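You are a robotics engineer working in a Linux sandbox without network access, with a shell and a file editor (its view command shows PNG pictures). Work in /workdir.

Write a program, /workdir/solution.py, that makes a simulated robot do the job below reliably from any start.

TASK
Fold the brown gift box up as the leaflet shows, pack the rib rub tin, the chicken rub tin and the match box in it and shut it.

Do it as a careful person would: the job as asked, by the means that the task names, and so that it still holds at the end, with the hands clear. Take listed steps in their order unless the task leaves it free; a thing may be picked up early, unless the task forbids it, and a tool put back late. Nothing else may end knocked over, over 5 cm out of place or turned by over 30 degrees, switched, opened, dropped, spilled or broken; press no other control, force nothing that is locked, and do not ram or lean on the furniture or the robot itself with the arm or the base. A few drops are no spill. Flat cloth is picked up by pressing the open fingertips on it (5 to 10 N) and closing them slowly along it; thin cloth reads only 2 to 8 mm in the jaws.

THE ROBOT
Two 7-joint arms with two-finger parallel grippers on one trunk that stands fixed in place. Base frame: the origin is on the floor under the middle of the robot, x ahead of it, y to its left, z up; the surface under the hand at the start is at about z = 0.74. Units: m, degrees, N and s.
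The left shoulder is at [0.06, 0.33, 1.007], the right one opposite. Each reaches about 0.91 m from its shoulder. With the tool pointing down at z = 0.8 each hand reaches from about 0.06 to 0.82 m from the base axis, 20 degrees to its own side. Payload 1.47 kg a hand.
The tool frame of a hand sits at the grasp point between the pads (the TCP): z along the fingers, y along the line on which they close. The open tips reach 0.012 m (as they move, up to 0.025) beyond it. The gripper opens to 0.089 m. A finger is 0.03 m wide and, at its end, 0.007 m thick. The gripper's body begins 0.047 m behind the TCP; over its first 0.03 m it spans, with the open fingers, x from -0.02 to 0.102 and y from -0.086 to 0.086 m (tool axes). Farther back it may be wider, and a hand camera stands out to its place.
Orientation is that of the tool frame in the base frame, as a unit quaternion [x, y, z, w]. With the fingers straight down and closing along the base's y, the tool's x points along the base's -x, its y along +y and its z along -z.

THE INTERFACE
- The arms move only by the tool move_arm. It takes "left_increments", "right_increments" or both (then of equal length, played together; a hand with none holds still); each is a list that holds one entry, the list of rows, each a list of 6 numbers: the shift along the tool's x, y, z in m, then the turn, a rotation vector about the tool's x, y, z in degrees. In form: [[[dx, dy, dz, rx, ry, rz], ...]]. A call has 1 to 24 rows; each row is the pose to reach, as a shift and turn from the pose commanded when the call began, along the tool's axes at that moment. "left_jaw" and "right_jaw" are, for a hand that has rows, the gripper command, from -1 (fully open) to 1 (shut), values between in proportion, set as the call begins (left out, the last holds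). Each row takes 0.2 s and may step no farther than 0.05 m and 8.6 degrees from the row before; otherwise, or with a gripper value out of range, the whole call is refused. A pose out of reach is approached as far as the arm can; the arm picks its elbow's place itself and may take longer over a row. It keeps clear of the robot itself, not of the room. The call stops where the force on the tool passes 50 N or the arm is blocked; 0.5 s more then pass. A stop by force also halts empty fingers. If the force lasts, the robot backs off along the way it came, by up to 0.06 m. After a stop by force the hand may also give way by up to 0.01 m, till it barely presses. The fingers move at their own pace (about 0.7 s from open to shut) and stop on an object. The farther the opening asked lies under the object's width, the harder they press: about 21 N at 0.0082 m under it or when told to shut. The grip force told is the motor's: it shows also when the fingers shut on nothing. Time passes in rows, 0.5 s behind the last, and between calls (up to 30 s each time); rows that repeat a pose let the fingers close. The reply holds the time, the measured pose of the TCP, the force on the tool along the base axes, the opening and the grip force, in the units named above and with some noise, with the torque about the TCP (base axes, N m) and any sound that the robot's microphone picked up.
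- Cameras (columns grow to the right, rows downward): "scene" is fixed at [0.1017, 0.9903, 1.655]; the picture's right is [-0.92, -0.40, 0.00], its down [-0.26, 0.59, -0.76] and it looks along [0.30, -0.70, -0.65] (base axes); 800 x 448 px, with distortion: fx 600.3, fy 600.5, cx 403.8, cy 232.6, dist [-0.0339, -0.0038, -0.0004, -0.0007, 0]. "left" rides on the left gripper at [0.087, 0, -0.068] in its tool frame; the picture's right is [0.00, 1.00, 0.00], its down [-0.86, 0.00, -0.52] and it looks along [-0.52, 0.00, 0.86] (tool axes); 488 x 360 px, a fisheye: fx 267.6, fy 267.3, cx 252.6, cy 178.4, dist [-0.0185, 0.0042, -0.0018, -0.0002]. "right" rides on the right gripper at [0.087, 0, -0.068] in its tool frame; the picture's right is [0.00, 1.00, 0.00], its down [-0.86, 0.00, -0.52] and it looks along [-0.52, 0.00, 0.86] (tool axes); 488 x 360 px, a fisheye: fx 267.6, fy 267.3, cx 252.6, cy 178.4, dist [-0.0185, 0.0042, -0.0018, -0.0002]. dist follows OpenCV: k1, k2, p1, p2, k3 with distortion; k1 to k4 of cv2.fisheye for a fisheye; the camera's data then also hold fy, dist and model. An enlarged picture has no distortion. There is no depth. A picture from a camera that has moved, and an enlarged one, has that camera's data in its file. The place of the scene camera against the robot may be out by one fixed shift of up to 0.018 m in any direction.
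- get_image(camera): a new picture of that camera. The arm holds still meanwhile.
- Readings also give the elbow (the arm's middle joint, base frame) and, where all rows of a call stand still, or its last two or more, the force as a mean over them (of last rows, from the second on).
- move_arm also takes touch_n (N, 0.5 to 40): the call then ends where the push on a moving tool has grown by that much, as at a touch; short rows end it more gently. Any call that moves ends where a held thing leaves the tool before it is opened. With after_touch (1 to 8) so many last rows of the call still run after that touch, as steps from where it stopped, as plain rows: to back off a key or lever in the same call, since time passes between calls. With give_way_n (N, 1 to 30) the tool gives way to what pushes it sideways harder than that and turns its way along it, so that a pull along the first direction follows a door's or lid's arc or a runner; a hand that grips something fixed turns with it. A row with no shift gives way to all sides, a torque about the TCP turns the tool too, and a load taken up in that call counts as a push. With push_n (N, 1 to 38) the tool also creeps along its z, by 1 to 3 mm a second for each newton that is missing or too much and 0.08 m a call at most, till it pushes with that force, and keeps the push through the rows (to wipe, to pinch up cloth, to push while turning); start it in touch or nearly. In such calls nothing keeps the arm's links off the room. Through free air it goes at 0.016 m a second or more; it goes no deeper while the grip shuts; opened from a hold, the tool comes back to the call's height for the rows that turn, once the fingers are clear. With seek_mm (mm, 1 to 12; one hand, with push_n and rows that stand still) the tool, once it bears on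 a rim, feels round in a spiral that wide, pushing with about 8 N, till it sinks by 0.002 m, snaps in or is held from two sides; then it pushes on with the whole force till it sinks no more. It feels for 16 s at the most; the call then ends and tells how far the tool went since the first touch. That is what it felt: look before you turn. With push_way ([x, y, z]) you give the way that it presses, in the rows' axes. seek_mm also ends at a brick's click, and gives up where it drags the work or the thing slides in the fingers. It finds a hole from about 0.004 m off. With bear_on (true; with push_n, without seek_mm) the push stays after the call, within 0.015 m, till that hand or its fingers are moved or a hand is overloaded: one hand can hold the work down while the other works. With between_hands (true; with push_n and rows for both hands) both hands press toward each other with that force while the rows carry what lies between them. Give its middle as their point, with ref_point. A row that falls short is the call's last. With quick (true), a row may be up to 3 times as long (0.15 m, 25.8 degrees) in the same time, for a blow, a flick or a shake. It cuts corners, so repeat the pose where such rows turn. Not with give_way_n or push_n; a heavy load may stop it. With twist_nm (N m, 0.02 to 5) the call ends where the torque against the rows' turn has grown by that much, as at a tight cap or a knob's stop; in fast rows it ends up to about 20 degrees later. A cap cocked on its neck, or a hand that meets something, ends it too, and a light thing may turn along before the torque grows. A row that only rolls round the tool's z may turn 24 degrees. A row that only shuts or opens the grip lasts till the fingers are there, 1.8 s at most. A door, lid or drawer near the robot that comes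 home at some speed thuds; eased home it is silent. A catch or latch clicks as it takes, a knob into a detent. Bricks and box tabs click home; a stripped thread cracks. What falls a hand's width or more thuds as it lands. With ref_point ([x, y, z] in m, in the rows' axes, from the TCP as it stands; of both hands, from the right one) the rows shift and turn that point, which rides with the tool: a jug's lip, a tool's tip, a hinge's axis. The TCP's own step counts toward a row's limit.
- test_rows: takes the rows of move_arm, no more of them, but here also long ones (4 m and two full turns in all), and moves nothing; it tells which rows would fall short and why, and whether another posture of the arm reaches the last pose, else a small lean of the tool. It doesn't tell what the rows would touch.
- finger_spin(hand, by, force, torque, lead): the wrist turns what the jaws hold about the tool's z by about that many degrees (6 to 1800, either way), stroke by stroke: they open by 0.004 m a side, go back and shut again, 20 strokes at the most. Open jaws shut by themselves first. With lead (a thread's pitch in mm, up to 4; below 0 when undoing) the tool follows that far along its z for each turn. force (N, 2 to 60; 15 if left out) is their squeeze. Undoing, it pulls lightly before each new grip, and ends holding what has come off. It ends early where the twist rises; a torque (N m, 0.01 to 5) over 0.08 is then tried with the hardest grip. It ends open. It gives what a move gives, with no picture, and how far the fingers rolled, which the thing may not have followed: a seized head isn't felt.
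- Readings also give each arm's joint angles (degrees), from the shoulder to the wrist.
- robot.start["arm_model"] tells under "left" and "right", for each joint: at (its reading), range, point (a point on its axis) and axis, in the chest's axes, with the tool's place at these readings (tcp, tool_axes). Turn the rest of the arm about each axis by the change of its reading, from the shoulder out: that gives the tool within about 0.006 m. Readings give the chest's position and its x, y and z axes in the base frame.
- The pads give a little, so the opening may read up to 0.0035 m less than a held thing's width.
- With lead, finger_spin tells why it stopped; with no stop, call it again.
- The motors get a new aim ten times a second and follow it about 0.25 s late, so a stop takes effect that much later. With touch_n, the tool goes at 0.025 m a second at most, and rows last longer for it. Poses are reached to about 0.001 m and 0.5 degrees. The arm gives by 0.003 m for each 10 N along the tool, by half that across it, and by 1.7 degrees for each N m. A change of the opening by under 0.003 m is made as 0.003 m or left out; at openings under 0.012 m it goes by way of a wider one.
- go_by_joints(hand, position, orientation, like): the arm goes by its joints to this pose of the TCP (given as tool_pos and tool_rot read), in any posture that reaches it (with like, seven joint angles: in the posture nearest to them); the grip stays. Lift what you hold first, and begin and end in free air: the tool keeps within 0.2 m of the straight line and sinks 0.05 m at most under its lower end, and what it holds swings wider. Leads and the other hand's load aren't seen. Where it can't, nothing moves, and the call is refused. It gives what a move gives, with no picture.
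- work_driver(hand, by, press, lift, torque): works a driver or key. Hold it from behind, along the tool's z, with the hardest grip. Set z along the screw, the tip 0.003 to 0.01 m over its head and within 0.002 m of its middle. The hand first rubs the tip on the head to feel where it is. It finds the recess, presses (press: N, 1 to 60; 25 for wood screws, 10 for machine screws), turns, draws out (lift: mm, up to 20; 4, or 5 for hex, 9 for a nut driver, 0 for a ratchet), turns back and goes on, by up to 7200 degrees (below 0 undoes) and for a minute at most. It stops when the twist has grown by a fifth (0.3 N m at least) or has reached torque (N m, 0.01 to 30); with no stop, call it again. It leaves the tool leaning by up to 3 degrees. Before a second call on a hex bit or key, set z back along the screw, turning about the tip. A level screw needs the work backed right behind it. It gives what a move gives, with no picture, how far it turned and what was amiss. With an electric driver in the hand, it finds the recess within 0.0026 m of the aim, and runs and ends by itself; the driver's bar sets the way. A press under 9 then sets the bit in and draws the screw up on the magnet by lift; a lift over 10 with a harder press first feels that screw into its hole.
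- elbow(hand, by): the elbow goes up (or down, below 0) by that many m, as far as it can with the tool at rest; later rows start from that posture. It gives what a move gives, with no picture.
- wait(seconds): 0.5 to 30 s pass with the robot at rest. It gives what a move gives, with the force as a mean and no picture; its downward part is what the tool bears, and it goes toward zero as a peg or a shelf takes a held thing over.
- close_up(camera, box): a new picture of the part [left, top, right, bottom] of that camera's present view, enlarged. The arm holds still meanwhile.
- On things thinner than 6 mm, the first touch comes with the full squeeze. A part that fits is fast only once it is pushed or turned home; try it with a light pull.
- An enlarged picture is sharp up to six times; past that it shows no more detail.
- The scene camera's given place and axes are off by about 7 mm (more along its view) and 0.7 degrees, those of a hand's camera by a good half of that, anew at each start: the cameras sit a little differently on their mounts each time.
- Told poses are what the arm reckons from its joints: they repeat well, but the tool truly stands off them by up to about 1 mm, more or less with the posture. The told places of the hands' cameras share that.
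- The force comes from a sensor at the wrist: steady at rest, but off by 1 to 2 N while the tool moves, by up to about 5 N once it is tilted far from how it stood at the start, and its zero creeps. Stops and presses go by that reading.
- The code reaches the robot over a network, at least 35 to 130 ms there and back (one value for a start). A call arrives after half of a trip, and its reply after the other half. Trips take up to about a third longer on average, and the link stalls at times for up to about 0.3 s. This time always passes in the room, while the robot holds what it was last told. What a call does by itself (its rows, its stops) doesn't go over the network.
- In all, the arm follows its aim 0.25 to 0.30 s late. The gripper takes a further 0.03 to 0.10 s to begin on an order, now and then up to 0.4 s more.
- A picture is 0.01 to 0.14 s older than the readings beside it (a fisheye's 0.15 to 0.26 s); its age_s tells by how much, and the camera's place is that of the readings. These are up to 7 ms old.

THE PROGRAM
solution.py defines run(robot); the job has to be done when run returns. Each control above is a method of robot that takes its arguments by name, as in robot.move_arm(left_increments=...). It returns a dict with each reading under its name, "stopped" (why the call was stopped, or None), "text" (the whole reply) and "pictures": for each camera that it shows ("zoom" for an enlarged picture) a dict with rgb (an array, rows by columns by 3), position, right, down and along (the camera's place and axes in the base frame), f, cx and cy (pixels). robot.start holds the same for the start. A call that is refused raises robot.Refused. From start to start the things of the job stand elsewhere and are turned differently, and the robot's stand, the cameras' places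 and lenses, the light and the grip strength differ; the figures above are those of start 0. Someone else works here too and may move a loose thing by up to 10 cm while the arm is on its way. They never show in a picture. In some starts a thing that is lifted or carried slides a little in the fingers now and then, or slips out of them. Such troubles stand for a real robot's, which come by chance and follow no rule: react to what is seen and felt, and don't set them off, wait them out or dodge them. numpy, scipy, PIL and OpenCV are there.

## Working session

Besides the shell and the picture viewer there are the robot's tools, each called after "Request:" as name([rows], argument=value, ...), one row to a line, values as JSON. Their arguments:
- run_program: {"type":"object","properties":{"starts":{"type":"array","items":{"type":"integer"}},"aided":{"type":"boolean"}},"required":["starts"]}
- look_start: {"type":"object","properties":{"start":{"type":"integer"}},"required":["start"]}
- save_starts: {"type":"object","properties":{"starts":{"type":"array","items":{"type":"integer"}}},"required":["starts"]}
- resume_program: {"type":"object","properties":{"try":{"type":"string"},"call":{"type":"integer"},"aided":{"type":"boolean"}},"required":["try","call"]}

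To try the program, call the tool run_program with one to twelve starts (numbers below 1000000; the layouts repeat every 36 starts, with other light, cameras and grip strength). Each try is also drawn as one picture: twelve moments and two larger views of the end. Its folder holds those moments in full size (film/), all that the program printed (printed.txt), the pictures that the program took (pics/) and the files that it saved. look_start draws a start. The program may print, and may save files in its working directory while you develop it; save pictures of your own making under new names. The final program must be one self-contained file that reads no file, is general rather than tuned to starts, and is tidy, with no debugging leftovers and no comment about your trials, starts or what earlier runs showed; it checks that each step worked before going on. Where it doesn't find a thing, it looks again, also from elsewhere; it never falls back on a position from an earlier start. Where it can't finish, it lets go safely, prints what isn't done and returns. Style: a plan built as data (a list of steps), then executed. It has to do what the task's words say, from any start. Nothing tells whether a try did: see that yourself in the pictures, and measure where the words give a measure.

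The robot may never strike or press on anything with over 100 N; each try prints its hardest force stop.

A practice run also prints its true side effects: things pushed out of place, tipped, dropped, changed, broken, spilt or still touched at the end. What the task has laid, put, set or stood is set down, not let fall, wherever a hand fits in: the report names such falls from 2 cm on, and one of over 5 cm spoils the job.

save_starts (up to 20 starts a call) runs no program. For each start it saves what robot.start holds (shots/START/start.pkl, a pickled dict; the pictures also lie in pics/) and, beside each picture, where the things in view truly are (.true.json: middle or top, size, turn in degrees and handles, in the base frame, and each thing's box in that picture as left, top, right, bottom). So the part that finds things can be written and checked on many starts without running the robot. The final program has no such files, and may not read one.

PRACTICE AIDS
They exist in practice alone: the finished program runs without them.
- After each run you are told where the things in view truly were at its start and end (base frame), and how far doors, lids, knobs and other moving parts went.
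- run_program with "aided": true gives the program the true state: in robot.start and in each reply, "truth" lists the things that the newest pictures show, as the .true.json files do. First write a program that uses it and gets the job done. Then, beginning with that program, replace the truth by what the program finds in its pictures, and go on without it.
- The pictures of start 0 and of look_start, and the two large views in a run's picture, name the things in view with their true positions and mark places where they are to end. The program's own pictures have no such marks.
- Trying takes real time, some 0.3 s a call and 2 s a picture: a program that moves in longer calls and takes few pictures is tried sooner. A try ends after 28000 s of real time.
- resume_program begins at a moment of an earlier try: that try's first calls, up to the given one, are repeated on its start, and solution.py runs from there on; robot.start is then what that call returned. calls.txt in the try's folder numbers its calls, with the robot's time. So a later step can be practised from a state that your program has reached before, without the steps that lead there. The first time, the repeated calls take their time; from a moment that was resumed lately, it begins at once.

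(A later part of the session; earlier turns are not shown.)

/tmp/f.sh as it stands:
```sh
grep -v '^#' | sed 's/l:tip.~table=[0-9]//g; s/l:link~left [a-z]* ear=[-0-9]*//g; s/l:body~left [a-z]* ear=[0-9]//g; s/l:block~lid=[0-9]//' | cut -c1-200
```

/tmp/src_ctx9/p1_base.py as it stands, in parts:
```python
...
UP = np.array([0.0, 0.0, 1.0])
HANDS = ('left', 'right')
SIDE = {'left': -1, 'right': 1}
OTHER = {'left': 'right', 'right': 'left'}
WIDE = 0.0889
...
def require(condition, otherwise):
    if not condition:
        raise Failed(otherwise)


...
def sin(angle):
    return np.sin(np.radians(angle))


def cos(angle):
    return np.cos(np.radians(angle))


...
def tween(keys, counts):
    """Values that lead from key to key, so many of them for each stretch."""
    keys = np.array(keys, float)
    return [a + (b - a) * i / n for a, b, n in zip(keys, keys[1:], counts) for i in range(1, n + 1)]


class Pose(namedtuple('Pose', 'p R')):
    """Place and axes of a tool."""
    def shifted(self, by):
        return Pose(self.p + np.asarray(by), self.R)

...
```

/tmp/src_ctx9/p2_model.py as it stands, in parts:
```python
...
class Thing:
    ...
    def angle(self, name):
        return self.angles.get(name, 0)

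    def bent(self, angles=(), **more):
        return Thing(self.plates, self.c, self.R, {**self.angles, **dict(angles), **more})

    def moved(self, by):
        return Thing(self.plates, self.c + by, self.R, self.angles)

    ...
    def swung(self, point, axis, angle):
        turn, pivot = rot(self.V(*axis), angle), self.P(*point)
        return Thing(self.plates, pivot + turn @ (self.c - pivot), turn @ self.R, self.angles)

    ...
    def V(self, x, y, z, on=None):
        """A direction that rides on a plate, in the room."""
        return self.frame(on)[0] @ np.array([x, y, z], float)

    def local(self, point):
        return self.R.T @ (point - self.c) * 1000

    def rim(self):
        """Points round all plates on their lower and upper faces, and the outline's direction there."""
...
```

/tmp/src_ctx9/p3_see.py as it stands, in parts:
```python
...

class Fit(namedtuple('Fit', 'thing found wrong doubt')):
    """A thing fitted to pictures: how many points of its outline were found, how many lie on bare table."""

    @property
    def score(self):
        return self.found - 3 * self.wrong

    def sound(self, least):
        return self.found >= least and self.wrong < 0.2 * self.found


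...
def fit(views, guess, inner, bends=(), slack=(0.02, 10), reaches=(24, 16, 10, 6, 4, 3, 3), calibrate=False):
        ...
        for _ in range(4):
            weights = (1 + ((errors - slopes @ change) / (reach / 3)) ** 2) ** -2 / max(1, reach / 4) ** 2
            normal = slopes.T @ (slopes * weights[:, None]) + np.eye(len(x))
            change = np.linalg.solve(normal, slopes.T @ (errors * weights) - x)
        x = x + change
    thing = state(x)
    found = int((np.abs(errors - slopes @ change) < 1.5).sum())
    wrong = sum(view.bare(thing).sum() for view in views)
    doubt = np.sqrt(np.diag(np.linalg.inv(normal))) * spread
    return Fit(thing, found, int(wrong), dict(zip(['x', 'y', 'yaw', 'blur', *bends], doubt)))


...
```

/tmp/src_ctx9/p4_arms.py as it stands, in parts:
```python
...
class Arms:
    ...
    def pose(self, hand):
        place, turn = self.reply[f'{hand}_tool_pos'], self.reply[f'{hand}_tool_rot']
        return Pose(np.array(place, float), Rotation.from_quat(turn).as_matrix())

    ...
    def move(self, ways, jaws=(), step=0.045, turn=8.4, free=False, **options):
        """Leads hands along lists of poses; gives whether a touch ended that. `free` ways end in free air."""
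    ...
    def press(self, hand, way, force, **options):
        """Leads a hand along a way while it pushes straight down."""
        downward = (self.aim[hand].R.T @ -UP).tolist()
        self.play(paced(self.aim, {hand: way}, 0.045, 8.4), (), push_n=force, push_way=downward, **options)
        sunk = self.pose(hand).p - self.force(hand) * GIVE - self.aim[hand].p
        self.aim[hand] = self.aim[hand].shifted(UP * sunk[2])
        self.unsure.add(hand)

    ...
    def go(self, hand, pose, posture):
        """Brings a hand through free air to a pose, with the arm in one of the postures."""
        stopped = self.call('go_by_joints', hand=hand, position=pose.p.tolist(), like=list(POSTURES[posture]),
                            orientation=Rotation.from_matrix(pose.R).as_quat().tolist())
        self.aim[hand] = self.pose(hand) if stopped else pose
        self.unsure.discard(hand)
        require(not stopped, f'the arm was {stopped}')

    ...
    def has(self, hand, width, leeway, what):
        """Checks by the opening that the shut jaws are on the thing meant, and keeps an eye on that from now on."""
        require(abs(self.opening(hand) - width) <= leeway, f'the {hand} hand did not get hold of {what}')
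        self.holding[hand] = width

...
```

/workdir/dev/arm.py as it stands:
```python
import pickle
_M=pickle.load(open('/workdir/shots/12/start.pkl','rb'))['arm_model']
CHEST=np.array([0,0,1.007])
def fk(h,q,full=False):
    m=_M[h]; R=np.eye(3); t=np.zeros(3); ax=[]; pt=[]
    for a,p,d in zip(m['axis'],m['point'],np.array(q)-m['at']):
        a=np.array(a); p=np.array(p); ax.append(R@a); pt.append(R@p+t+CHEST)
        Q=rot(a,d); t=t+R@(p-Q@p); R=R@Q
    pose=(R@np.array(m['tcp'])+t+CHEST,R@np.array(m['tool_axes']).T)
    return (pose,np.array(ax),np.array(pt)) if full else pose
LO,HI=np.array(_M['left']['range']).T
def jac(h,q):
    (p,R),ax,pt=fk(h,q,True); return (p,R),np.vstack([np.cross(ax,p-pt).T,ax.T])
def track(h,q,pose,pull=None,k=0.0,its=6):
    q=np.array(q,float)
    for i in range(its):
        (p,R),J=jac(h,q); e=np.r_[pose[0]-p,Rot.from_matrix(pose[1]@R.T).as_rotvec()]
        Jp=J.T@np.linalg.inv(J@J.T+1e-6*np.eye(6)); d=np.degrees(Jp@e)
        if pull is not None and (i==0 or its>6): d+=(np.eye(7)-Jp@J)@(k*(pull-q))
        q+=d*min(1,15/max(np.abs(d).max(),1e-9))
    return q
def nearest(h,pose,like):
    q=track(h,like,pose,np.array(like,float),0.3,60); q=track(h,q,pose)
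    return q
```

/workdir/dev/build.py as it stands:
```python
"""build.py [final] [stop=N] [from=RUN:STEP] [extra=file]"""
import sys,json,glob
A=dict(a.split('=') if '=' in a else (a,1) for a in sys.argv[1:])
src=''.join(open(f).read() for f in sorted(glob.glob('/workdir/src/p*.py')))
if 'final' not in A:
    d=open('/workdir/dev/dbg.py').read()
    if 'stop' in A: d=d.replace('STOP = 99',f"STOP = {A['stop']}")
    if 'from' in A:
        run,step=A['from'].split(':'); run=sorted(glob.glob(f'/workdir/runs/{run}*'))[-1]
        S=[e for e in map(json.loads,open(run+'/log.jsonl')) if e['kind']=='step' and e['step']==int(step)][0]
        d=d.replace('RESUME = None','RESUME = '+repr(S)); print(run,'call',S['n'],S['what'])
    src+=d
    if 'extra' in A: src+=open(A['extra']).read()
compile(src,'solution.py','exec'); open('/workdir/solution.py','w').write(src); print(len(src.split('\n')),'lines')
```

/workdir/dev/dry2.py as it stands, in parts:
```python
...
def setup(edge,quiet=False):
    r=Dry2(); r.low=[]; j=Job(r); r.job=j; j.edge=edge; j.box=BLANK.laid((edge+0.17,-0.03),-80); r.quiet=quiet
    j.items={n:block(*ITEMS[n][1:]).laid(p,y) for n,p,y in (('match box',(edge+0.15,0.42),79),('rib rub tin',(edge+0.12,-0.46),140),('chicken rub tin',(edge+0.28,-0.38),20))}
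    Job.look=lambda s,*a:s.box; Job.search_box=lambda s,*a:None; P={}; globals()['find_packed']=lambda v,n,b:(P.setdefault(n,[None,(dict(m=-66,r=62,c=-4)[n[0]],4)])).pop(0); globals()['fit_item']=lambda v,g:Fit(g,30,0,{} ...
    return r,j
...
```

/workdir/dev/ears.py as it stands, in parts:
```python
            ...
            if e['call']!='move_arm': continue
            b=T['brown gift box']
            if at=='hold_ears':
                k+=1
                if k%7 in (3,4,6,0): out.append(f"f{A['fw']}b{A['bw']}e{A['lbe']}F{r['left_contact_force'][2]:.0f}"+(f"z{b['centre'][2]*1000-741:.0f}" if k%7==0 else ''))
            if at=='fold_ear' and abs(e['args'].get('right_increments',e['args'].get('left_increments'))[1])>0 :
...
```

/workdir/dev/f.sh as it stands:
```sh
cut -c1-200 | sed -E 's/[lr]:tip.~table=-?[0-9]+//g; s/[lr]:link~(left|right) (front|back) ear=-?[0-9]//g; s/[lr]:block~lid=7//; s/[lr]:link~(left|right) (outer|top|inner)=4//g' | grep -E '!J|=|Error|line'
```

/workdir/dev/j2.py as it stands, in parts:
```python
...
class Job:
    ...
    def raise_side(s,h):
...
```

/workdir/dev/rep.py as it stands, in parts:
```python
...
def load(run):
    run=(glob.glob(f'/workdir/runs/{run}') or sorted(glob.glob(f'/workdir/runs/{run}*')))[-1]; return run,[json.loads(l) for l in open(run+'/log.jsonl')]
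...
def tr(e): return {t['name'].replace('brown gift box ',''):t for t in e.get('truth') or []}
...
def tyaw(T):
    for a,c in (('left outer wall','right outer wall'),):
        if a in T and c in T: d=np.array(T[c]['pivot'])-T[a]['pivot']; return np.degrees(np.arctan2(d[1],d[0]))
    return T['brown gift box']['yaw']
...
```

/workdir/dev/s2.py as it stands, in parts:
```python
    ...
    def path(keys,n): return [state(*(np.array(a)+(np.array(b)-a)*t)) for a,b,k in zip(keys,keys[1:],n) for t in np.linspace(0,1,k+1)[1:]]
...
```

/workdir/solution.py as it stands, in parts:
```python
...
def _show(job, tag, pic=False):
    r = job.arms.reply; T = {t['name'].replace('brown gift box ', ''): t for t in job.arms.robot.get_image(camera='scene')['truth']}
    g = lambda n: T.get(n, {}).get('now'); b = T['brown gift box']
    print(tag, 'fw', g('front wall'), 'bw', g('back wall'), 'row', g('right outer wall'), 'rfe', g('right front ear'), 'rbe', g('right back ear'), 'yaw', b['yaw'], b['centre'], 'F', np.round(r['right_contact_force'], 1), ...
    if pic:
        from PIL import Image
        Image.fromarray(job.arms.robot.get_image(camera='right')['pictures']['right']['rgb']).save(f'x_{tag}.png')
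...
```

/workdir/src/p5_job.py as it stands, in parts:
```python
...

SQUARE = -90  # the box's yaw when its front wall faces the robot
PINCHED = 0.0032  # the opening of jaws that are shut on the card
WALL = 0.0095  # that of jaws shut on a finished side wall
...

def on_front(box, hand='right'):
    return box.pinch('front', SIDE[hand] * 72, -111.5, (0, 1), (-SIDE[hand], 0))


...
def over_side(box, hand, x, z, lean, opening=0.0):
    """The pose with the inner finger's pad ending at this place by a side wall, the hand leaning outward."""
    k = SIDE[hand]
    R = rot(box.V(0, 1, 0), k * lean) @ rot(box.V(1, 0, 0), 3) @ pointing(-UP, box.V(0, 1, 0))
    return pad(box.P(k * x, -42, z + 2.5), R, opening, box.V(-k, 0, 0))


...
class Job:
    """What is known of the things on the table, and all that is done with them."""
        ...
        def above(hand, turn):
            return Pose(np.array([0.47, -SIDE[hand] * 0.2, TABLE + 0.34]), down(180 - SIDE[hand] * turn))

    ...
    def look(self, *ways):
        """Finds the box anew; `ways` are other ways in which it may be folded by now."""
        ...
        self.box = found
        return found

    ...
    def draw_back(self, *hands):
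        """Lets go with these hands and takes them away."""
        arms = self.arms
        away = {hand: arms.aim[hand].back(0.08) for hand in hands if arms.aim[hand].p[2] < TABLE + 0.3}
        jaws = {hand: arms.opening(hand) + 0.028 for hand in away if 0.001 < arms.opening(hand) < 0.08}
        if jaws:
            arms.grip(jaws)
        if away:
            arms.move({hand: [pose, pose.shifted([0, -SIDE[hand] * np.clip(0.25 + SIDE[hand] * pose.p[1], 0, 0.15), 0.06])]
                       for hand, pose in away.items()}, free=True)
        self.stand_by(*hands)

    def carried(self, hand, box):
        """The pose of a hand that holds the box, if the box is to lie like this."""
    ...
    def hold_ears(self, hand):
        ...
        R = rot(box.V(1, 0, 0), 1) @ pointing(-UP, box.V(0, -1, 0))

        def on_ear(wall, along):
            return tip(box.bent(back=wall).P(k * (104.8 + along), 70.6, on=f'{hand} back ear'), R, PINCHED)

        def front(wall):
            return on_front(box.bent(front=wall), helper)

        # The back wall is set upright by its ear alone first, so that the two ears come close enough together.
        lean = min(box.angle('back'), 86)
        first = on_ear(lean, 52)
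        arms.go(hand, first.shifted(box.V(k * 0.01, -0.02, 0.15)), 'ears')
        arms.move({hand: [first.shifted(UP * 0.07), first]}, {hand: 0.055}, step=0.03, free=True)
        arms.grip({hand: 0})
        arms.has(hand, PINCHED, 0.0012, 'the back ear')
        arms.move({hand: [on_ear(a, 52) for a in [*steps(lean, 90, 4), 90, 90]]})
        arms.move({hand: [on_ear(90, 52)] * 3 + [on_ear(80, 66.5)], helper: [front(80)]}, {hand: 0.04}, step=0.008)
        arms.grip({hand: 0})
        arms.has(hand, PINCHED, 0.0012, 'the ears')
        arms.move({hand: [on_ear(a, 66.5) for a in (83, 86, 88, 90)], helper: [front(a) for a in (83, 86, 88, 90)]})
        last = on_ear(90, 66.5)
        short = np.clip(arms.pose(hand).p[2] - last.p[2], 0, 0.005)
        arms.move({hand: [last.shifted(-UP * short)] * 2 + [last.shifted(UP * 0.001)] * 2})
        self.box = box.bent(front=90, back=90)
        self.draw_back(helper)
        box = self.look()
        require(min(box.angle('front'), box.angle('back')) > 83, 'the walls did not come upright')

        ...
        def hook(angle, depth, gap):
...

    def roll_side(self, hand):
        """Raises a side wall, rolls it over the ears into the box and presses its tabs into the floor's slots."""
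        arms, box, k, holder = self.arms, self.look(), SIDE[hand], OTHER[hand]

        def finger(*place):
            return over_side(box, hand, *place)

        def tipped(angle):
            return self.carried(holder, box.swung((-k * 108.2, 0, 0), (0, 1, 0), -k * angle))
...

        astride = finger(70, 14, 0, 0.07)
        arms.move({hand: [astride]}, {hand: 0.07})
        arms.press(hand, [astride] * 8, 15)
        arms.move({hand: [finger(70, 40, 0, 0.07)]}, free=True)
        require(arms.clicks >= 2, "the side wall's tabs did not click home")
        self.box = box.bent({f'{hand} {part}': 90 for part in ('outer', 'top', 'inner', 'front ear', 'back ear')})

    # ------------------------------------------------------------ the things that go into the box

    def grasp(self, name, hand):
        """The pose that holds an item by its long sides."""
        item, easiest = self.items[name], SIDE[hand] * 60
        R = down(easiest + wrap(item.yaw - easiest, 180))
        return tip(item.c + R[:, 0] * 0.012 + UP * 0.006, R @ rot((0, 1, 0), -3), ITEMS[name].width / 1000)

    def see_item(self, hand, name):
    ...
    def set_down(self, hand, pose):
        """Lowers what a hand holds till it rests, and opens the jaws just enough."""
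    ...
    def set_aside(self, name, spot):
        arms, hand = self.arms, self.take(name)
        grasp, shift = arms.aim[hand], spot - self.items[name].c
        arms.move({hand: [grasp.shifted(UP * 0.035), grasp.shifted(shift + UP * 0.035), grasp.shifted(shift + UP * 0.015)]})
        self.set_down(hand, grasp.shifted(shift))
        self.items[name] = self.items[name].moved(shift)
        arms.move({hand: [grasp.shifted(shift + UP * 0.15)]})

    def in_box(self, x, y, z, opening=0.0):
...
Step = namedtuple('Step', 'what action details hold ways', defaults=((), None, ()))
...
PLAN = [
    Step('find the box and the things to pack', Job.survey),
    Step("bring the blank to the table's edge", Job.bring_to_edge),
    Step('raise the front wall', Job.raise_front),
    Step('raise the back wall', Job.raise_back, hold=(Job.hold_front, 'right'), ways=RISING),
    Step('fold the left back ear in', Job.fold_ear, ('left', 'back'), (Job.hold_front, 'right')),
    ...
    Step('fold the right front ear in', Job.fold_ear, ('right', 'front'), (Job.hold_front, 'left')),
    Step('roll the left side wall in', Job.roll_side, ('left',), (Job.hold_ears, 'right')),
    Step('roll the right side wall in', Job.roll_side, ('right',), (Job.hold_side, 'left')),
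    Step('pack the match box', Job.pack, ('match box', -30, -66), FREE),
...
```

```bash
cd /workdir && python3 dev/dry2.py 0.3 4 10 -q | sh dev/f.sh | head -60
cat > /tmp/x3.py <<'E'

def _show(job, tag):
    r = job.arms.reply; T = {t['name'].replace('brown gift box ', ''): t for t in job.arms.robot.get_image(camera='scene')['truth']}
    g = lambda n: T.get(n, {}).get('now'); b = T['brown gift box']
    print(tag, 'fw', g('front wall'), 'bw', g('back wall'), 'ears', [g(f'{h} {w} ear') for h in HANDS for w in ('front', 'back')], 'low', g('left outer wall'), 'yaw', b['yaw'], b['centre'], 'F', np.round(r['right_contact_force'], 1), np.round(r['left_contact_force'], 1))
def over(self):
    arms = self.arms; last = arms.aim['right']; _show(self, 'held')
    for d in (5, 8, 11, 14):
        arms.move({'right': [last.shifted(-UP * d / 1000)] * 3}); _show(self, f'd{d}')
        arms.move({'right': [last] * 3}); _show(self, ' up')
PLAN[8] = Step('x', over, (), (Job.hold_ears, 'right'))
E
python3 dev/build.py from=047_start59:6 stop=9 extra=/tmp/x3.py
```

```text
  124 fold_ear:435 back ear l[0, 36, -16, 93, 67, 95, 166] !J7:9 
  126 fold_ear:436 l[4, 49, -12, 95, 73, 83, 156] !J7:12 
  132 fold_ear:438 l[2, 27, -18, 107, 64, 92, 161] !J7:14 
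  138 fold_ear:435 front ear l[-20, -24, 5, 159, 66, 70, -65] !J4:11 
  140 fold_ear:436 l[-12, 10, 13, 155, 93, 53, -95] !J4:10 
  152 draw_back:183 r[28, -39, -6, 160, -17, 42, -56] !J4:10 
  160 take_hold:206 front l[31, -35, 2, 156, -13, 43, -49] !J4:14 
  162 take_hold:207 l[23, 4, 13, 147, -42, 18, -14] !J4:14 
  165 fold_ear:435 back ear r[0, 36, -16, 93, 67, 95, 166] !J7:9 
  166 fold_ear:436 r[4, 49, -12, 95, 73, 83, 156] !J7:12 
  172 fold_ear:438 r[2, 27, -18, 107, 64, 92, 161] !J7:14 
  178 fold_ear:435 front ear r[-20, -24, 5, 159, 66, 70, -65] !J4:11 
  180 fold_ear:436 r[-12, 10, 13, 155, 93, 53, -95] !J4:10 
  236 draw_back:183 r[-27, -3, 37, 129, 2, 52, -171] !J7:4 
  242 stand_by:116 watch r[2, -12, -1, 108, 15, 84, 90] l:cam~left wing=-1 l:cam~lid=-0   
  245 roll_side:456 side r[-12, 2, -10, 134, 50, 73, -49] l:cam~left wing=-1 l:cam~lid=-0   
/workdir/runs/047_start59 call 210 fold the right front ear in
1542 lines
```

Request:
resume_program(try="047_start59", call=210, aided=true)

```text
start 59: the program ran to its end; ended at 460 s after 59 calls; force stops 0; side effects: rub box right front ear is still touched; rub box right back ear is still touched; rub box right side is still touched; picture: runs/049_start59/film.png
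truly, at the start (base frame, m): brown gift box middle [0.551, 0.004, 0.741], turned 137.0 degrees; rib rub tin middle [0.335, -0.396, 0.748], turned 179.0 degrees; brown gift box inside top [0.548, 0.001, 0.743], turned 137.0 degrees; chicken rub tin middle [0.619, -0.294, 0.748], turned -10.0 degrees; match box middle [0.414, 0.338, 0.748], turned -72.0 degrees; brown gift box left lid wing middle [0.501, -0.231, 0.741], turned to 0.0 degrees (shut 90.0, open 0.0); brown gift box right wall top middle [0.416, 0.131, 0.741], turned to 0.0 degrees (shut 90.0, open 0.0); brown gift box right outer wall middle [0.445, 0.103, 0.741], turned to 0.0 degrees (shut 90.0, open 0.0); brown gift box right inner wall middle [0.388, 0.157, 0.741], turned to 0.0 degrees (shut 90.0, open 0.0); brown gift box right front ear middle [0.522, 0.171, 0.741], turned to -0.0 degrees (shut 90.0, open 0.0); brown gift box left back ear middle [0.58, -0.163, 0.741], turned to 0.0 degrees (shut 90.0, open 0.0); brown gift box tuck flap middle [0.344, -0.216, 0.741], turned to -0.0 degrees (shut 90.0, open 0.0); brown gift box lid middle [0.411, -0.145, 0.741], turned to 0.0 degrees (shut 90.0, open 0.0); brown gift box right back ear middle [0.383, 0.022, 0.741], turned to 0.0 degrees (shut 90.0, open 0.0); brown gift box front wall middle [0.621, 0.079, 0.741], turned to 0.0 degrees (shut 90.0, open 0.0); brown gift box back wall middle [0.48, -0.071, 0.741], turned to -0.0 degrees (shut 90.0, open 0.0)
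truly, at the end (base frame, m): brown gift box middle [0.495, -0.001, 0.743], turned -90.0 degrees; rib rub tin middle [0.335, -0.396, 0.748], turned 179.0 degrees; brown gift box inside top [0.499, -0.001, 0.745], turned -90.0 degrees; chicken rub tin middle [0.581, -0.435, 0.748], turned -10.0 degrees; match box middle [0.56, 0.515, 0.748], turned -72.0 degrees; brown gift box right front ear middle [0.459, -0.106, 0.778], turned to 90.0 degrees (shut 90.0, open 0.0); brown gift box right back ear middle [0.531, -0.106, 0.78], turned to 90.0 degrees (shut 90.0, open 0.0); brown gift box right outer wall middle [0.494, -0.146, 0.745], turned to 0.1 degrees (shut 90.0, open 0.0); brown gift box right wall top middle [0.494, -0.186, 0.745], turned to 0.9 degrees (shut 90.0, open 0.0); brown gift box right inner wall middle [0.494, -0.225, 0.747], turned to 1.0 degrees (shut 90.0, open 0.0); brown gift box back wall middle [0.562, -0.001, 0.78], turned to 88.7 degrees (shut 90.0, open 0.0); brown gift box front wall middle [0.429, -0.001, 0.779], turned to 91.7 degrees (shut 90.0, open 0.0); brown gift box right lid wing middle [0.563, -0.125, 0.883], turned to 1.2 degrees (shut 90.0, open 0.0); brown gift box lid middle [0.564, 0.0, 0.881], turned to 0.2 degrees (shut 90.0, open 0.0); brown gift box left front ear middle [0.46, 0.104, 0.776], turned to 89.3 degrees (shut 90.0, open 0.0); brown gift box left back ear middle [0.533, 0.107, 0.778], turned to 84.1 degrees (shut 90.0, open 0.0)
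truly, parts that move: brown gift box left lid wing turns from 90 (shut) to 0 (open) degrees: 0 at the start, 0 to 0.5 on the way, 0.5 at the end; brown gift box right wall top turns from 90 (shut) to 0 (open) degrees: 0 at the start, 0 to 1.1 on the way, 0.9 at the end; brown gift box right outer wall turns from 90 (shut) to 0 (open) degrees: 0 at the start, 0 to 0.3 on the way, 0.1 at the end; brown gift box right inner wall turns from 90 (shut) to 0 (open) degrees: 0 at the start, 0 to 1.1 on the way, 1 at the end; brown gift box right front ear turns from 90 (shut) to 0 (open) degrees: -0 at the start, -0.7 to 172 on the way, 90 at the end; brown gift box left back ear turns from 90 (shut) to 0 (open) degrees: 0 at the start, 0 to 84.2 on the way, 84.1 at the end; brown gift box tuck flap turns from 90 (shut) to 0 (open) degrees: -0 at the start, -0 to -0 on the way, -0 at the end; brown gift box lid turns from 90 (shut) to 0 (open) degrees: 0 at the start, 0 to 0.2 on the way, 0.2 at the end
held fw 89.7 bw 85.7 ears [89.3, 84.1, 89.9, 89.9] low None yaw -90.0 [0.495, -0.001, 0.742] F [0.6 0.3 0.1] [-0.4  0.   0. ]
d5 fw 92.0 bw 88.1 ears [89.3, 84.1, 90.3, 90.4] low None yaw -90.0 [0.495, -0.001, 0.741] F [-1.6 -0.6  5.3] [-0.5 -0.1 -0.1]
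 up fw 91.9 bw 88.0 ears [89.3, 84.1, 90.0, 90.0] low None yaw -90.0 [0.495, -0.001, 0.742] F [0.2 0.2 0. ] [-0.4 -0.2 -0.2]
d8 fw 92.0 bw 88.3 ears [89.3, 84.1, 90.1, 90.1] low None yaw -90.0 [0.496, 0.0, 0.741] F [-1.1 -1.1  9.7] [-0.4 -0.2 -0.1]
 up fw 91.9 bw 88.2 ears [89.3, 84.1, 90.0, 89.9] low None yaw -90.0 [0.494, -0.001, 0.743] F [ 0.4 -0.1  0. ] [-0.4 -0.2 -0.2]
d11 fw 92.0 bw 88.7 ears [89.3, 84.1, 90.0, 90.0] low None yaw -90.0 [0.496, 0.0, 0.741] F [-3.7 -3.  15.4] [-0.5 -0.2 -0.2]
 up fw 91.9 bw 88.6 ears [89.3, 84.1, 90.0, 90.0] low None yaw -90.0 [0.494, -0.001, 0.743] F [0.4 0.  0.1] [-0.4 -0.2 -0.2]
d14 fw 92.0 bw 89.0 ears [89.3, 84.1, 90.1, 90.1] low None yaw -90.0 [0.495, 0.0, 0.741] F [-7.9 -4.1 23.7] [-0.3 -0.1 -0.2]
 up fw 91.7 bw 88.7 ears [89.3, 84.1, 90.0, 90.0] low None yaw -90.0 [0.495, -0.001, 0.743] F [0.5 0.2 0.2] [-0.4 -0.1 -0.3]
end 459.4
```

```bash
cd /workdir && python3 - <<'E'
p='src/p5_job.py'; s=open(p).read()
def rep(a,b,n=1):
    global s
    assert s.count(a)==n,(a,s.count(a)); s=s.replace(a,b)
rep("""        short = np.clip(arms.pose(hand).p[2] - last.p[2], 0, 0.005)
        arms.move({hand: [last.shifted(-UP * short)] * 2 + [last.shifted(UP * 0.001)] * 2})
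""","""        arms.move({hand: [last.shifted(-UP * 0.008)] * 3 + [last] * 2})
""")
a=s.index("    def roll_side(self, hand):"); b=s.index("    # ------------------------------------------------------------ the things that go into the box")
s=s[:a]+'''    def raise_side(self, hand):
        """The holding hand tips the box, so that a finger gets under the side wall and can push it upright."""
        arms, box, k, holder = self.arms, self.box, SIDE[hand], OTHER[hand]
        level, half, full = (self.carried(holder, box.swung((-k * 108.2, 0, 0), (0, 1, 0), -k * tilt))
                             for tilt in (0, 5, 11))
        under = over_side(box, hand, 238, 12, 50)
        outside = under.shifted(box.V(k * 0.06, 0, 0.004))
        arms.go(hand, outside.shifted(UP * 0.13), 'side')
        arms.move({hand: [outside.shifted(UP * 0.065), outside], holder: [half, full]}, {hand: 0})
        arms.move({hand: [under]}, step=0.02)
        arc = [over_side(box, hand, 108.2 + r * cos(a) + 10 * sin(a), 1.4 + r * sin(a) - 14 * cos(a), lean)
               for a, r, lean in tween([(12, 130, 50), (92, 118, 35)], [11])]
        arms.move({hand: [under, under, *arc], holder: [half, level]})

    def roll_side(self, hand):
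        """Raises a side wall, rolls it over the ears into the box and presses its tabs into the floor's slots."""
        arms, box = self.arms, self.look()

        def finger(*place):
            return over_side(box, hand, *place)

        arms.clicks = 0
        if box.angle(f'{hand} outer') < 75:
            self.raise_side(hand)
        else:
            arms.go(hand, finger(110, 150, 20, 0.06), 'side')
        over = [(92, 120, 33), (73, 104, 30), (62, 79, 30), (64, 58, 20), (66, 45, 12)]
        arms.move({hand: [finger(*place, 0.06) for place in over]}, {hand: 0.06}, step=0.012)
        arms.move({hand: [finger(74, 36, 5, 0.04), finger(74, 8, 0, 0.04)]}, {hand: 0.04}, step=0.01)
        for opening in (0.03, 0.02):
            arms.move({hand: [finger(111 - opening * 1000, 8, 0, opening)]}, {hand: opening})
        arms.move({hand: [finger(100, 8, 0, WALL)] * 3}, {hand: 0})
        arms.has(hand, WALL, 0.002, 'the side wall')

        arms.move({hand: [finger(70, 14, 0, 0.07)]}, {hand: 0.07})
        for force in (15, 30):
            if arms.clicks < 2:
                arms.press(hand, [arms.aim[hand]] * 8, force)
        arms.move({hand: [finger(70, 40, 0, 0.07)]}, free=True)
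        self.box = box.bent(rolling(hand)[-1], **{f'{hand} {wall} ear': 90 for wall in ('front', 'back')})
        require(arms.clicks >= 2, "the side wall's tabs did not click home")

'''+s[b:]
rep("""def on_front(box, hand='right'):""",'''def rolling(side):
    """The ways in which a side wall may stand, from flat to rolled in."""
    stages = (0, 0, 0), (20, 0, 0), (40, 0, 0), (45, 45, 30), (50, 50, 55), (70, 55, 70), (90, 90, 90)
    return [dict(zip((f'{side} outer', f'{side} top', f'{side} inner'), stage)) for stage in stages]


def on_front(box, hand='right'):''')
rep("('left',), (Job.hold_ears, 'right')),","('left',), (Job.hold_ears, 'right'), rolling('left')),")
rep("('right',), (Job.hold_side, 'left')),","('right',), (Job.hold_side, 'left'), rolling('right')),")
open(p,'w').write(s)
E
python3 dev/build.py from=049_start59:8 stop=10
```

```text
/workdir/runs/049_start59 call 238 x
1542 lines
```

Request:
resume_program(try="049_start59", call=238, aided=true)

```text
start 59: the program ran to its end; ended at 508 s after 48 calls; force stops 0; side effects: rub box left side is still touched; rub box left inner is still touched; picture: runs/050_start59/film.png
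truly, at the start (base frame, m): brown gift box middle [0.551, 0.004, 0.741], turned 137.0 degrees; rib rub tin middle [0.335, -0.396, 0.748], turned 179.0 degrees; brown gift box inside top [0.548, 0.001, 0.743], turned 137.0 degrees; chicken rub tin middle [0.619, -0.294, 0.748], turned -10.0 degrees; match box middle [0.414, 0.338, 0.748], turned -72.0 degrees; brown gift box left lid wing middle [0.501, -0.231, 0.741], turned to 0.0 degrees (shut 90.0, open 0.0); brown gift box right wall top middle [0.416, 0.131, 0.741], turned to 0.0 degrees (shut 90.0, open 0.0); brown gift box right outer wall middle [0.445, 0.103, 0.741], turned to 0.0 degrees (shut 90.0, open 0.0); brown gift box right inner wall middle [0.388, 0.157, 0.741], turned to 0.0 degrees (shut 90.0, open 0.0); brown gift box right front ear middle [0.522, 0.171, 0.741], turned to -0.0 degrees (shut 90.0, open 0.0); brown gift box left back ear middle [0.58, -0.163, 0.741], turned to 0.0 degrees (shut 90.0, open 0.0); brown gift box tuck flap middle [0.344, -0.216, 0.741], turned to -0.0 degrees (shut 90.0, open 0.0); brown gift box lid middle [0.411, -0.145, 0.741], turned to 0.0 degrees (shut 90.0, open 0.0); brown gift box right back ear middle [0.383, 0.022, 0.741], turned to 0.0 degrees (shut 90.0, open 0.0); brown gift box front wall middle [0.621, 0.079, 0.741], turned to 0.0 degrees (shut 90.0, open 0.0); brown gift box back wall middle [0.48, -0.071, 0.741], turned to -0.0 degrees (shut 90.0, open 0.0)
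truly, at the end (base frame, m): brown gift box middle [0.494, -0.002, 0.742], turned -90.0 degrees; rib rub tin middle [0.335, -0.396, 0.748], turned 179.0 degrees; brown gift box inside top [0.498, -0.002, 0.743], turned -90.0 degrees; match box middle [0.56, 0.515, 0.748], turned -72.0 degrees; brown gift box right front ear middle [0.458, -0.107, 0.777], turned to 89.6 degrees (shut 90.0, open 0.0); brown gift box left front ear middle [0.458, 0.103, 0.777], turned to 89.6 degrees (shut 90.0, open 0.0); brown gift box left wall top middle [0.495, 0.103, 0.815], turned to 88.9 degrees (shut 90.0, open 0.0); brown gift box right wall top middle [0.494, -0.107, 0.815], turned to 86.8 degrees (shut 90.0, open 0.0); brown gift box right inner wall middle [0.494, -0.103, 0.779], turned to 92.6 degrees (shut 90.0, open 0.0); brown gift box right outer wall middle [0.494, -0.11, 0.778], turned to 89.6 degrees (shut 90.0, open 0.0); brown gift box left inner wall middle [0.495, 0.1, 0.779], turned to 91.5 degrees (shut 90.0, open 0.0); brown gift box left outer wall middle [0.495, 0.107, 0.778], turned to 89.7 degrees (shut 90.0, open 0.0); brown gift box right back ear middle [0.531, -0.107, 0.777], turned to 89.6 degrees (shut 90.0, open 0.0); brown gift box left back ear middle [0.532, 0.103, 0.777], turned to 89.6 degrees (shut 90.0, open 0.0); brown gift box front wall middle [0.428, -0.002, 0.778], turned to 90.1 degrees (shut 90.0, open 0.0); brown gift box left lid wing middle [0.563, 0.123, 0.88], turned to 0.5 degrees (shut 90.0, open 0.0)
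truly, parts that move: brown gift box left lid wing turns from 90 (shut) to 0 (open) degrees: 0 at the start, 0 to 0.5 on the way, 0.5 at the end; brown gift box right wall top turns from 90 (shut) to 0 (open) degrees: 0 at the start, 0 to 99.5 on the way, 86.8 at the end; brown gift box right outer wall turns from 90 (shut) to 0 (open) degrees: 0 at the start, 0 to 90.3 on the way, 89.6 at the end; brown gift box right inner wall turns from 90 (shut) to 0 (open) degrees: 0 at the start, 0 to 108.8 on the way, 92.6 at the end; brown gift box right front ear turns from 90 (shut) to 0 (open) degrees: -0 at the start, -0.7 to 172 on the way, 89.6 at the end; brown gift box left back ear turns from 90 (shut) to 0 (open) degrees: 0 at the start, 0 to 90 on the way, 89.6 at the end; brown gift box tuck flap turns from 90 (shut) to 0 (open) degrees: -0 at the start, -0 to -0 on the way, -0 at the end; brown gift box lid turns from 90 (shut) to 0 (open) degrees: 0 at the start, 0 to 0.4 on the way, 0.4 at the end
end 507.5
```

```bash
cd /workdir && python3 dev/rep.py 050_start59 8 10 -v | cut -c1-180
```

```text
/workdir/runs/050_start59
## 8 roll the left side wall in t=421 n=238
  #241 look 255/0 at [496, -1] -90 err [1, 2] -0.2  | lfe=89 fw=71 lbe=84 rfe=90 bw=65 rbe=88
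  #242 428s hold_ears:934 r e=[0, 0, 0] 0.3 F=[0, 0, 0] o=0.0  | [495, -3, 742] -90.0 
  #243 430s hold_ears:935 r e=[0, 0, 0] 0.3 F=[0, 0, 0] o=55.2  | [495, -3, 742] -90.0 
  #244 431s hold_ears:936 r e=[0, 0, 0] 0.4 F=[1, -1, 0] o=3.1  | [495, -2, 742] -90.0 rbe=91
  #245 434s hold_ears:938 r e=[1, 0, 3] 0.1 F=[-1, -2, 5] o=3.1  | [496, -2, 742] -90.0 bw=86
  #246 436s hold_ears:939 l e=[0, 0, 0] 0.1 F=[0, 0, 0] o=2.8 r e=[0, 0, 1] 0.2 F=[0, 0, 0] o=40.0  | [495, -2, 742] -90.0 rbe=88 fw=80 bw=76
  #247 437s hold_ears:940 r e=[0, 0, 1] 0.2 F=[0, 0, 0] o=3.1  | [495, -2, 742] -90.0 rbe=91
  #248 439s hold_ears:942 l e=[0, 0, 0] 0.1 F=[-1, 2, 1] o=2.8 r e=[1, -1, 1] 0.4 F=[2, -1, 3] o=3.1  | [495, -2, 742] -90.0 fw=90 bw=86
  #249 441s hold_ears:944 r e=[0, 0, 0] 0.2 F=[0, -1, 0] o=3.1  | [494, -2, 742] -90.0 
  #250 442s draw_back:879 l e=[0, -1, 0] 0.2 F=[0, 0, 0] o=30.7  | [494, -1, 742] -90.0 
  #251 444s draw_back:881 l e=[0, 1, 0] 0.3 F=[0, 0, 0] o=30.7  | [494, -1, 742] -90.0 
  #252 448s stand_by:814 l e=[0, 0, 0] 0.1 F=[0, 0, 0] o=30.7  | [494, -1, 742] -90.0 
  #255 look 269/0 at [495, -1] -90 err [1, 0] -0.1  | 
  #256 453s raise_side:1147 l e=[0, 0, 0] 0.2 F=[-1, 0, 0] o=30.7  | [494, -1, 742] -90.0 
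  #257 454s raise_side:1148 l e=[0, 0, 0] 0.2 F=[-1, 0, 0] o=0.0 r e=[0, 0, 1] 0.3 F=[0, 0, 0] o=2.8  | [494, -3, 762] -90.0 row=9
  #258 456s raise_side:1149 l e=[0, 0, 0] 0.1 F=[0, 0, 0] o=0.0  | [494, -3, 762] -90.0 
  #259 459s raise_side:1152 l e=[-1, 0, 0] 0.2 F=[-1, 1, 0] o=0.0 r e=[0, -1, 0] 0.2 F=[0, 0, 0] o=3.1  | [494, -2, 743] -90.0 row=1 liw=6 lwt=7 low=85
  #260 462s roll_side:1167 l e=[1, -1, 1] 0.2 F=[0, -1, 2] o=60.1  | [493, -1, 742] -90.0 lwt=99 low=90 liw=27 lbe=90
  #261 464s roll_side:1168 l e=[0, 1, 0] 0.2 F=[0, -1, 0] o=40.3  | [494, 0, 742] -90.0 liw=58
  #262 465s roll_side:1170 l e=[0, 0, 0] 0.3 F=[0, -1, 0] o=30.7  | [494, 0, 742] -90.0 liw=63
  #263 466s roll_side:1170 l e=[0, -1, 0] 0.5 F=[0, -2, 0] o=25.1  | [494, 1, 742] -90.0 rbe=88 liw=80 lwt=87
  #264 468s roll_side:1171 l e=[0, 1, 1] 0.4 F=[-1, 0, 4] o=9.3  | [494, -1, 742] -90.0 liw=110 lwt=71
  #265 469s roll_side:1174 l e=[0, 0, 0] 0.1 F=[0, 0, 0] o=70.4  | [494, -1, 742] -90.0 liw=100 lwt=80
  #266 472s roll_side:1177 l e=[1, -2, -5] 0.3 F=[-4, 1, 13] o=70.4  heard: click, click | [494, -1, 741] -90.0 liw=91 lwt=88
  #267 473s roll_side:1178 l e=[0, 0, 0] 0.1 F=[0, 0, 0] o=70.4  | [494, -1, 742] -90.0 
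## 9 roll the right side wall in t=473 n=267
  #268 474s hold_side:958 l e=[0, 0, 0] 0.2 F=[0, 0, 0] o=9.6  | [494, -2, 742] -90.0 
  #269 475s draw_back:879 r e=[0, 0, 0] 0.3 F=[0, 0, 0] o=30.7  | [494, -2, 742] -90.0 
  #270 477s draw_back:881 r e=[0, 0, 0] 0.1 F=[0, 0, 0] o=30.7  | [494, -2, 742] -90.0 
  #271 483s stand_by:814 r e=[0, 0, 0] 0.2 F=[0, 0, 0] o=30.7  | [494, -2, 742] -90.0 
  #274 look 211/11 at [495, 0] -91 err [1, 2] -0.3  | 
  #275 488s raise_side:1147 r e=[-1, 0, 0] 0.3 F=[1, 0, 0] o=30.7  | [494, -2, 742] -90.0 
  #276 490s raise_side:1148 l e=[0, 0, 0] 0.4 F=[0, 0, 0] o=9.6 r e=[1, -1, 0] 0.4 F=[1, 0, 0] o=0.0  | [493, 1, 761] -90.0 
  #277 491s raise_side:1149 r e=[0, 0, 0] 0.2 F=[1, 0, 0] o=0.0  | [494, 1, 761] -90.0 
  #278 494s raise_side:1152 l e=[0, 0, 0] 0.4 F=[0, 1, 0] o=9.6 r e=[0, 0, 0] 0.2 F=[0, -1, 0] o=0.0  | [494, -2, 743] -90.0 riw=6 rwt=6 row=86
  #279 497s roll_side:1167 r e=[0, 0, 1] 0.2 F=[-1, 1, 3] o=60.1  | [494, -2, 742] -90.0 rwt=100 row=90 riw=24
  #280 498s roll_side:1168 r e=[0, -1, 0] 0.2 F=[1, 1, 1] o=40.3  | [494, -2, 742] -90.0 riw=56
  #281 499s roll_side:1170 r e=[0, -1, 0] 0.2 F=[0, 1, 0] o=31.3  | [494, -2, 742] -90.0 riw=62
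  #282 501s roll_side:1170 r e=[0, 0, 1] 0.4 F=[0, 1, 0] o=23.6  | [495, -2, 742] -90.0 riw=84 rwt=83
  #283 502s roll_side:1171 r e=[0, -1, 1] 0.1 F=[-1, -2, 4] o=9.6  | [495, -1, 741] -90.0 riw=109 rwt=71
  #284 504s roll_side:1174 r e=[0, 0, 1] 0.1 F=[0, 0, 0] o=70.1  | [494, -2, 742] -90.0 riw=101 rwt=79
  #285 506s roll_side:1177 r e=[1, 1, -5] 0.4 F=[-6, -2, 15] o=70.1  heard: click, click | [495, -1, 741] -90.0 riw=93 rwt=87
  #286 508s roll_side:1178 r e=[0, 0, -1] 0.1 F=[0, 0, 0] o=70.1  | [494, -2, 742] -90.0 
## 10 end t=508 n=286
```

```bash
cd /workdir && python3 dev/build.py final && awk 'length>120{print FILENAME":"FNR": "$0}' src/*.py; python3 -m pyflakes solution.py 2>&1 | head; python3 - <<'E'
import re,ast
s=open('/workdir/solution.py').read(); t=ast.parse(s)
names={n.name for n in ast.walk(t) if isinstance(n,(ast.FunctionDef,ast.ClassDef))}|{x.id for n in t.body if isinstance(n,ast.Assign) for x in ast.walk(n.targets[0]) if isinstance(x,ast.Name)}
print([n for n in names if len(re.findall(r'\b'+n+r'\b',s))<2])
print([p for p in re.findall(r"^    '([a-z ]+)': \(-?\d",s,re.M) if len(re.findall("'"+p+"'",s))<2], s.count('doubt'), s.count("'green'"))
E
python3 - <<'E'
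import sys; sys.path.insert(0,'/workdir/dev')
from rep import *
_,L=load('050_start59')
for e in L:
    if e['kind']=='call' and e['n'] in (248,249,252,259,266):
        T=tr(e); print(e['n'],[T.get(k,{}).get('now') for k in ('front wall','back wall')])
E
```

```text
1481 lines
src/p5_job.py:130:         arms.move({hand: [Pose(above(hand, 0).p, arms.aim[hand].R)] for hand in HANDS}, dict.fromkeys(HANDS, WIDE), free=True)
src/p5_job.py:189:             arms.move({hand: [pose, pose.shifted([0, -SIDE[hand] * np.clip(0.25 + SIDE[hand] * pose.p[1], 0, 0.15), 0.06])]
src/p5_job.py:386:         arms.move({'right': [hook(0, 13, 0), hook(0, 13, 0), hook(10, 13, -1.5), hook(25, 15, -1.5), pinch]}, step=0.007)
src/p5_job.py:610:         arms.move({hand: [grasp.shifted(UP * 0.035), grasp.shifted(shift + UP * 0.035), grasp.shifted(shift + UP * 0.015)]})
src/p5_job.py:675:         """One finger pushes a wing round, then the jaws squeeze it flat on the lid; it springs back to a right angle."""
src/p5_job.py:694:         """The left hand leads the lid down by its flap and the flap in behind the front wall; the right one backs the box."""
src/p5_job.py:709:         keys = [first] + [(max(lid, first[0]), flap, 36) for lid, flap in ((25, 85), (45, 108), (58, 118)) if flap > first[1]]
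python3.13: No module named pyflakes
['local']
[] 3 1
248 [89.8, 85.5]
249 [91.2, 87.8]
252 [91.0, 87.5]
259 [None, 87.2]
266 [90.0, None]
```

```bash
cd /workdir && python3 - <<'E'
def edit(p,pairs):
    s=open(p).read()
    for a,b in pairs:
        assert s.count(a)==1,(a,s.count(a)); s=s.replace(a,b)
    open(p,'w').write(s)
edit('src/p5_job.py',[
("""        arms.move({hand: [Pose(above(hand, 0).p, arms.aim[hand].R)] for hand in HANDS}, dict.fromkeys(HANDS, WIDE), free=True)
""","""        arms.move({hand: [Pose(above(hand, 0).p, arms.aim[hand].R)] for hand in HANDS},
                  dict.fromkeys(HANDS, WIDE), free=True)
"""),
("""        if away:
            arms.move({hand: [pose, pose.shifted([0, -SIDE[hand] * np.clip(0.25 + SIDE[hand] * pose.p[1], 0, 0.15), 0.06])]
                       for hand, pose in away.items()}, free=True)
""","""        aside = {hand: -SIDE[hand] * np.clip(0.25 + SIDE[hand] * pose.p[1], 0, 0.15) for hand, pose in away.items()}
        if away:
            arms.move({hand: [pose, pose.shifted([0, aside[hand], 0.06])] for hand, pose in away.items()}, free=True)
"""),
("""        arms.move({'right': [hook(0, 13, 0), hook(0, 13, 0), hook(10, 13, -1.5), hook(25, 15, -1.5), pinch]}, step=0.007)
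""","""        arms.move({'right': [hook(0, 13, 0)] * 2 + [hook(10, 13, -1.5), hook(25, 15, -1.5), pinch]}, step=0.007)
"""),
("""        grasp, shift = arms.aim[hand], spot - self.items[name].c
        arms.move({hand: [grasp.shifted(UP * 0.035), grasp.shifted(shift + UP * 0.035), grasp.shifted(shift + UP * 0.015)]})
        self.set_down(hand, grasp.shifted(shift))
        self.items[name] = self.items[name].moved(shift)
        arms.move({hand: [grasp.shifted(shift + UP * 0.15)]})
""","""        shift = spot - self.items[name].c
        grasp, goal = arms.aim[hand], arms.aim[hand].shifted(shift)
        arms.move({hand: [grasp.shifted(UP * 0.035), goal.shifted(UP * 0.035), goal.shifted(UP * 0.015)]})
        self.set_down(hand, goal)
        self.items[name] = self.items[name].moved(shift)
        arms.move({hand: [goal.shifted(UP * 0.15)]})
"""),
("One finger pushes a wing round, then the jaws squeeze it flat on the lid; it springs back to a right angle.","A finger pushes a wing round and the jaws squeeze it flat on the lid; it springs back to a right angle."),
("The left hand leads the lid down by its flap and the flap in behind the front wall; the right one backs the box.","The left hand leads the lid down and its flap in behind the front wall; the right one backs the box."),
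("""        keys = [first] + [(max(lid, first[0]), flap, 36) for lid, flap in ((25, 85), (45, 108), (58, 118)) if flap > first[1]]
""","""        stages = (25, 85), (45, 108), (58, 118)
        keys = [first] + [(max(lid, first[0]), flap, 36) for lid, flap in stages if flap > first[1]]
"""),
])
edit('src/p2_model.py',[("""    def local(self, point):
        return self.R.T @ (point - self.c) * 1000

""","")])
edit('src/p3_see.py',[("'thing found wrong doubt'","'thing found wrong'"),
("""    doubt = np.sqrt(np.diag(np.linalg.inv(normal))) * spread
    return Fit(thing, found, int(wrong), dict(zip(['x', 'y', 'yaw', 'blur', *bends], doubt)))
""","""    return Fit(thing, found, int(wrong))
""")])
E
sed -i 's/Fit(g,30,0,{})/Fit(g,30,0)/' dev/dry2.py; grep -n "\.local(\|doubt" dev/*.py | cut -c1-80; python3 dev/dry2.py 0.3 0 18 -q | tail -2 | cut -c1-150; python3 dev/build.py
```

```text
## 17 press the lid shut
time 435.379020245929
1541 lines
```

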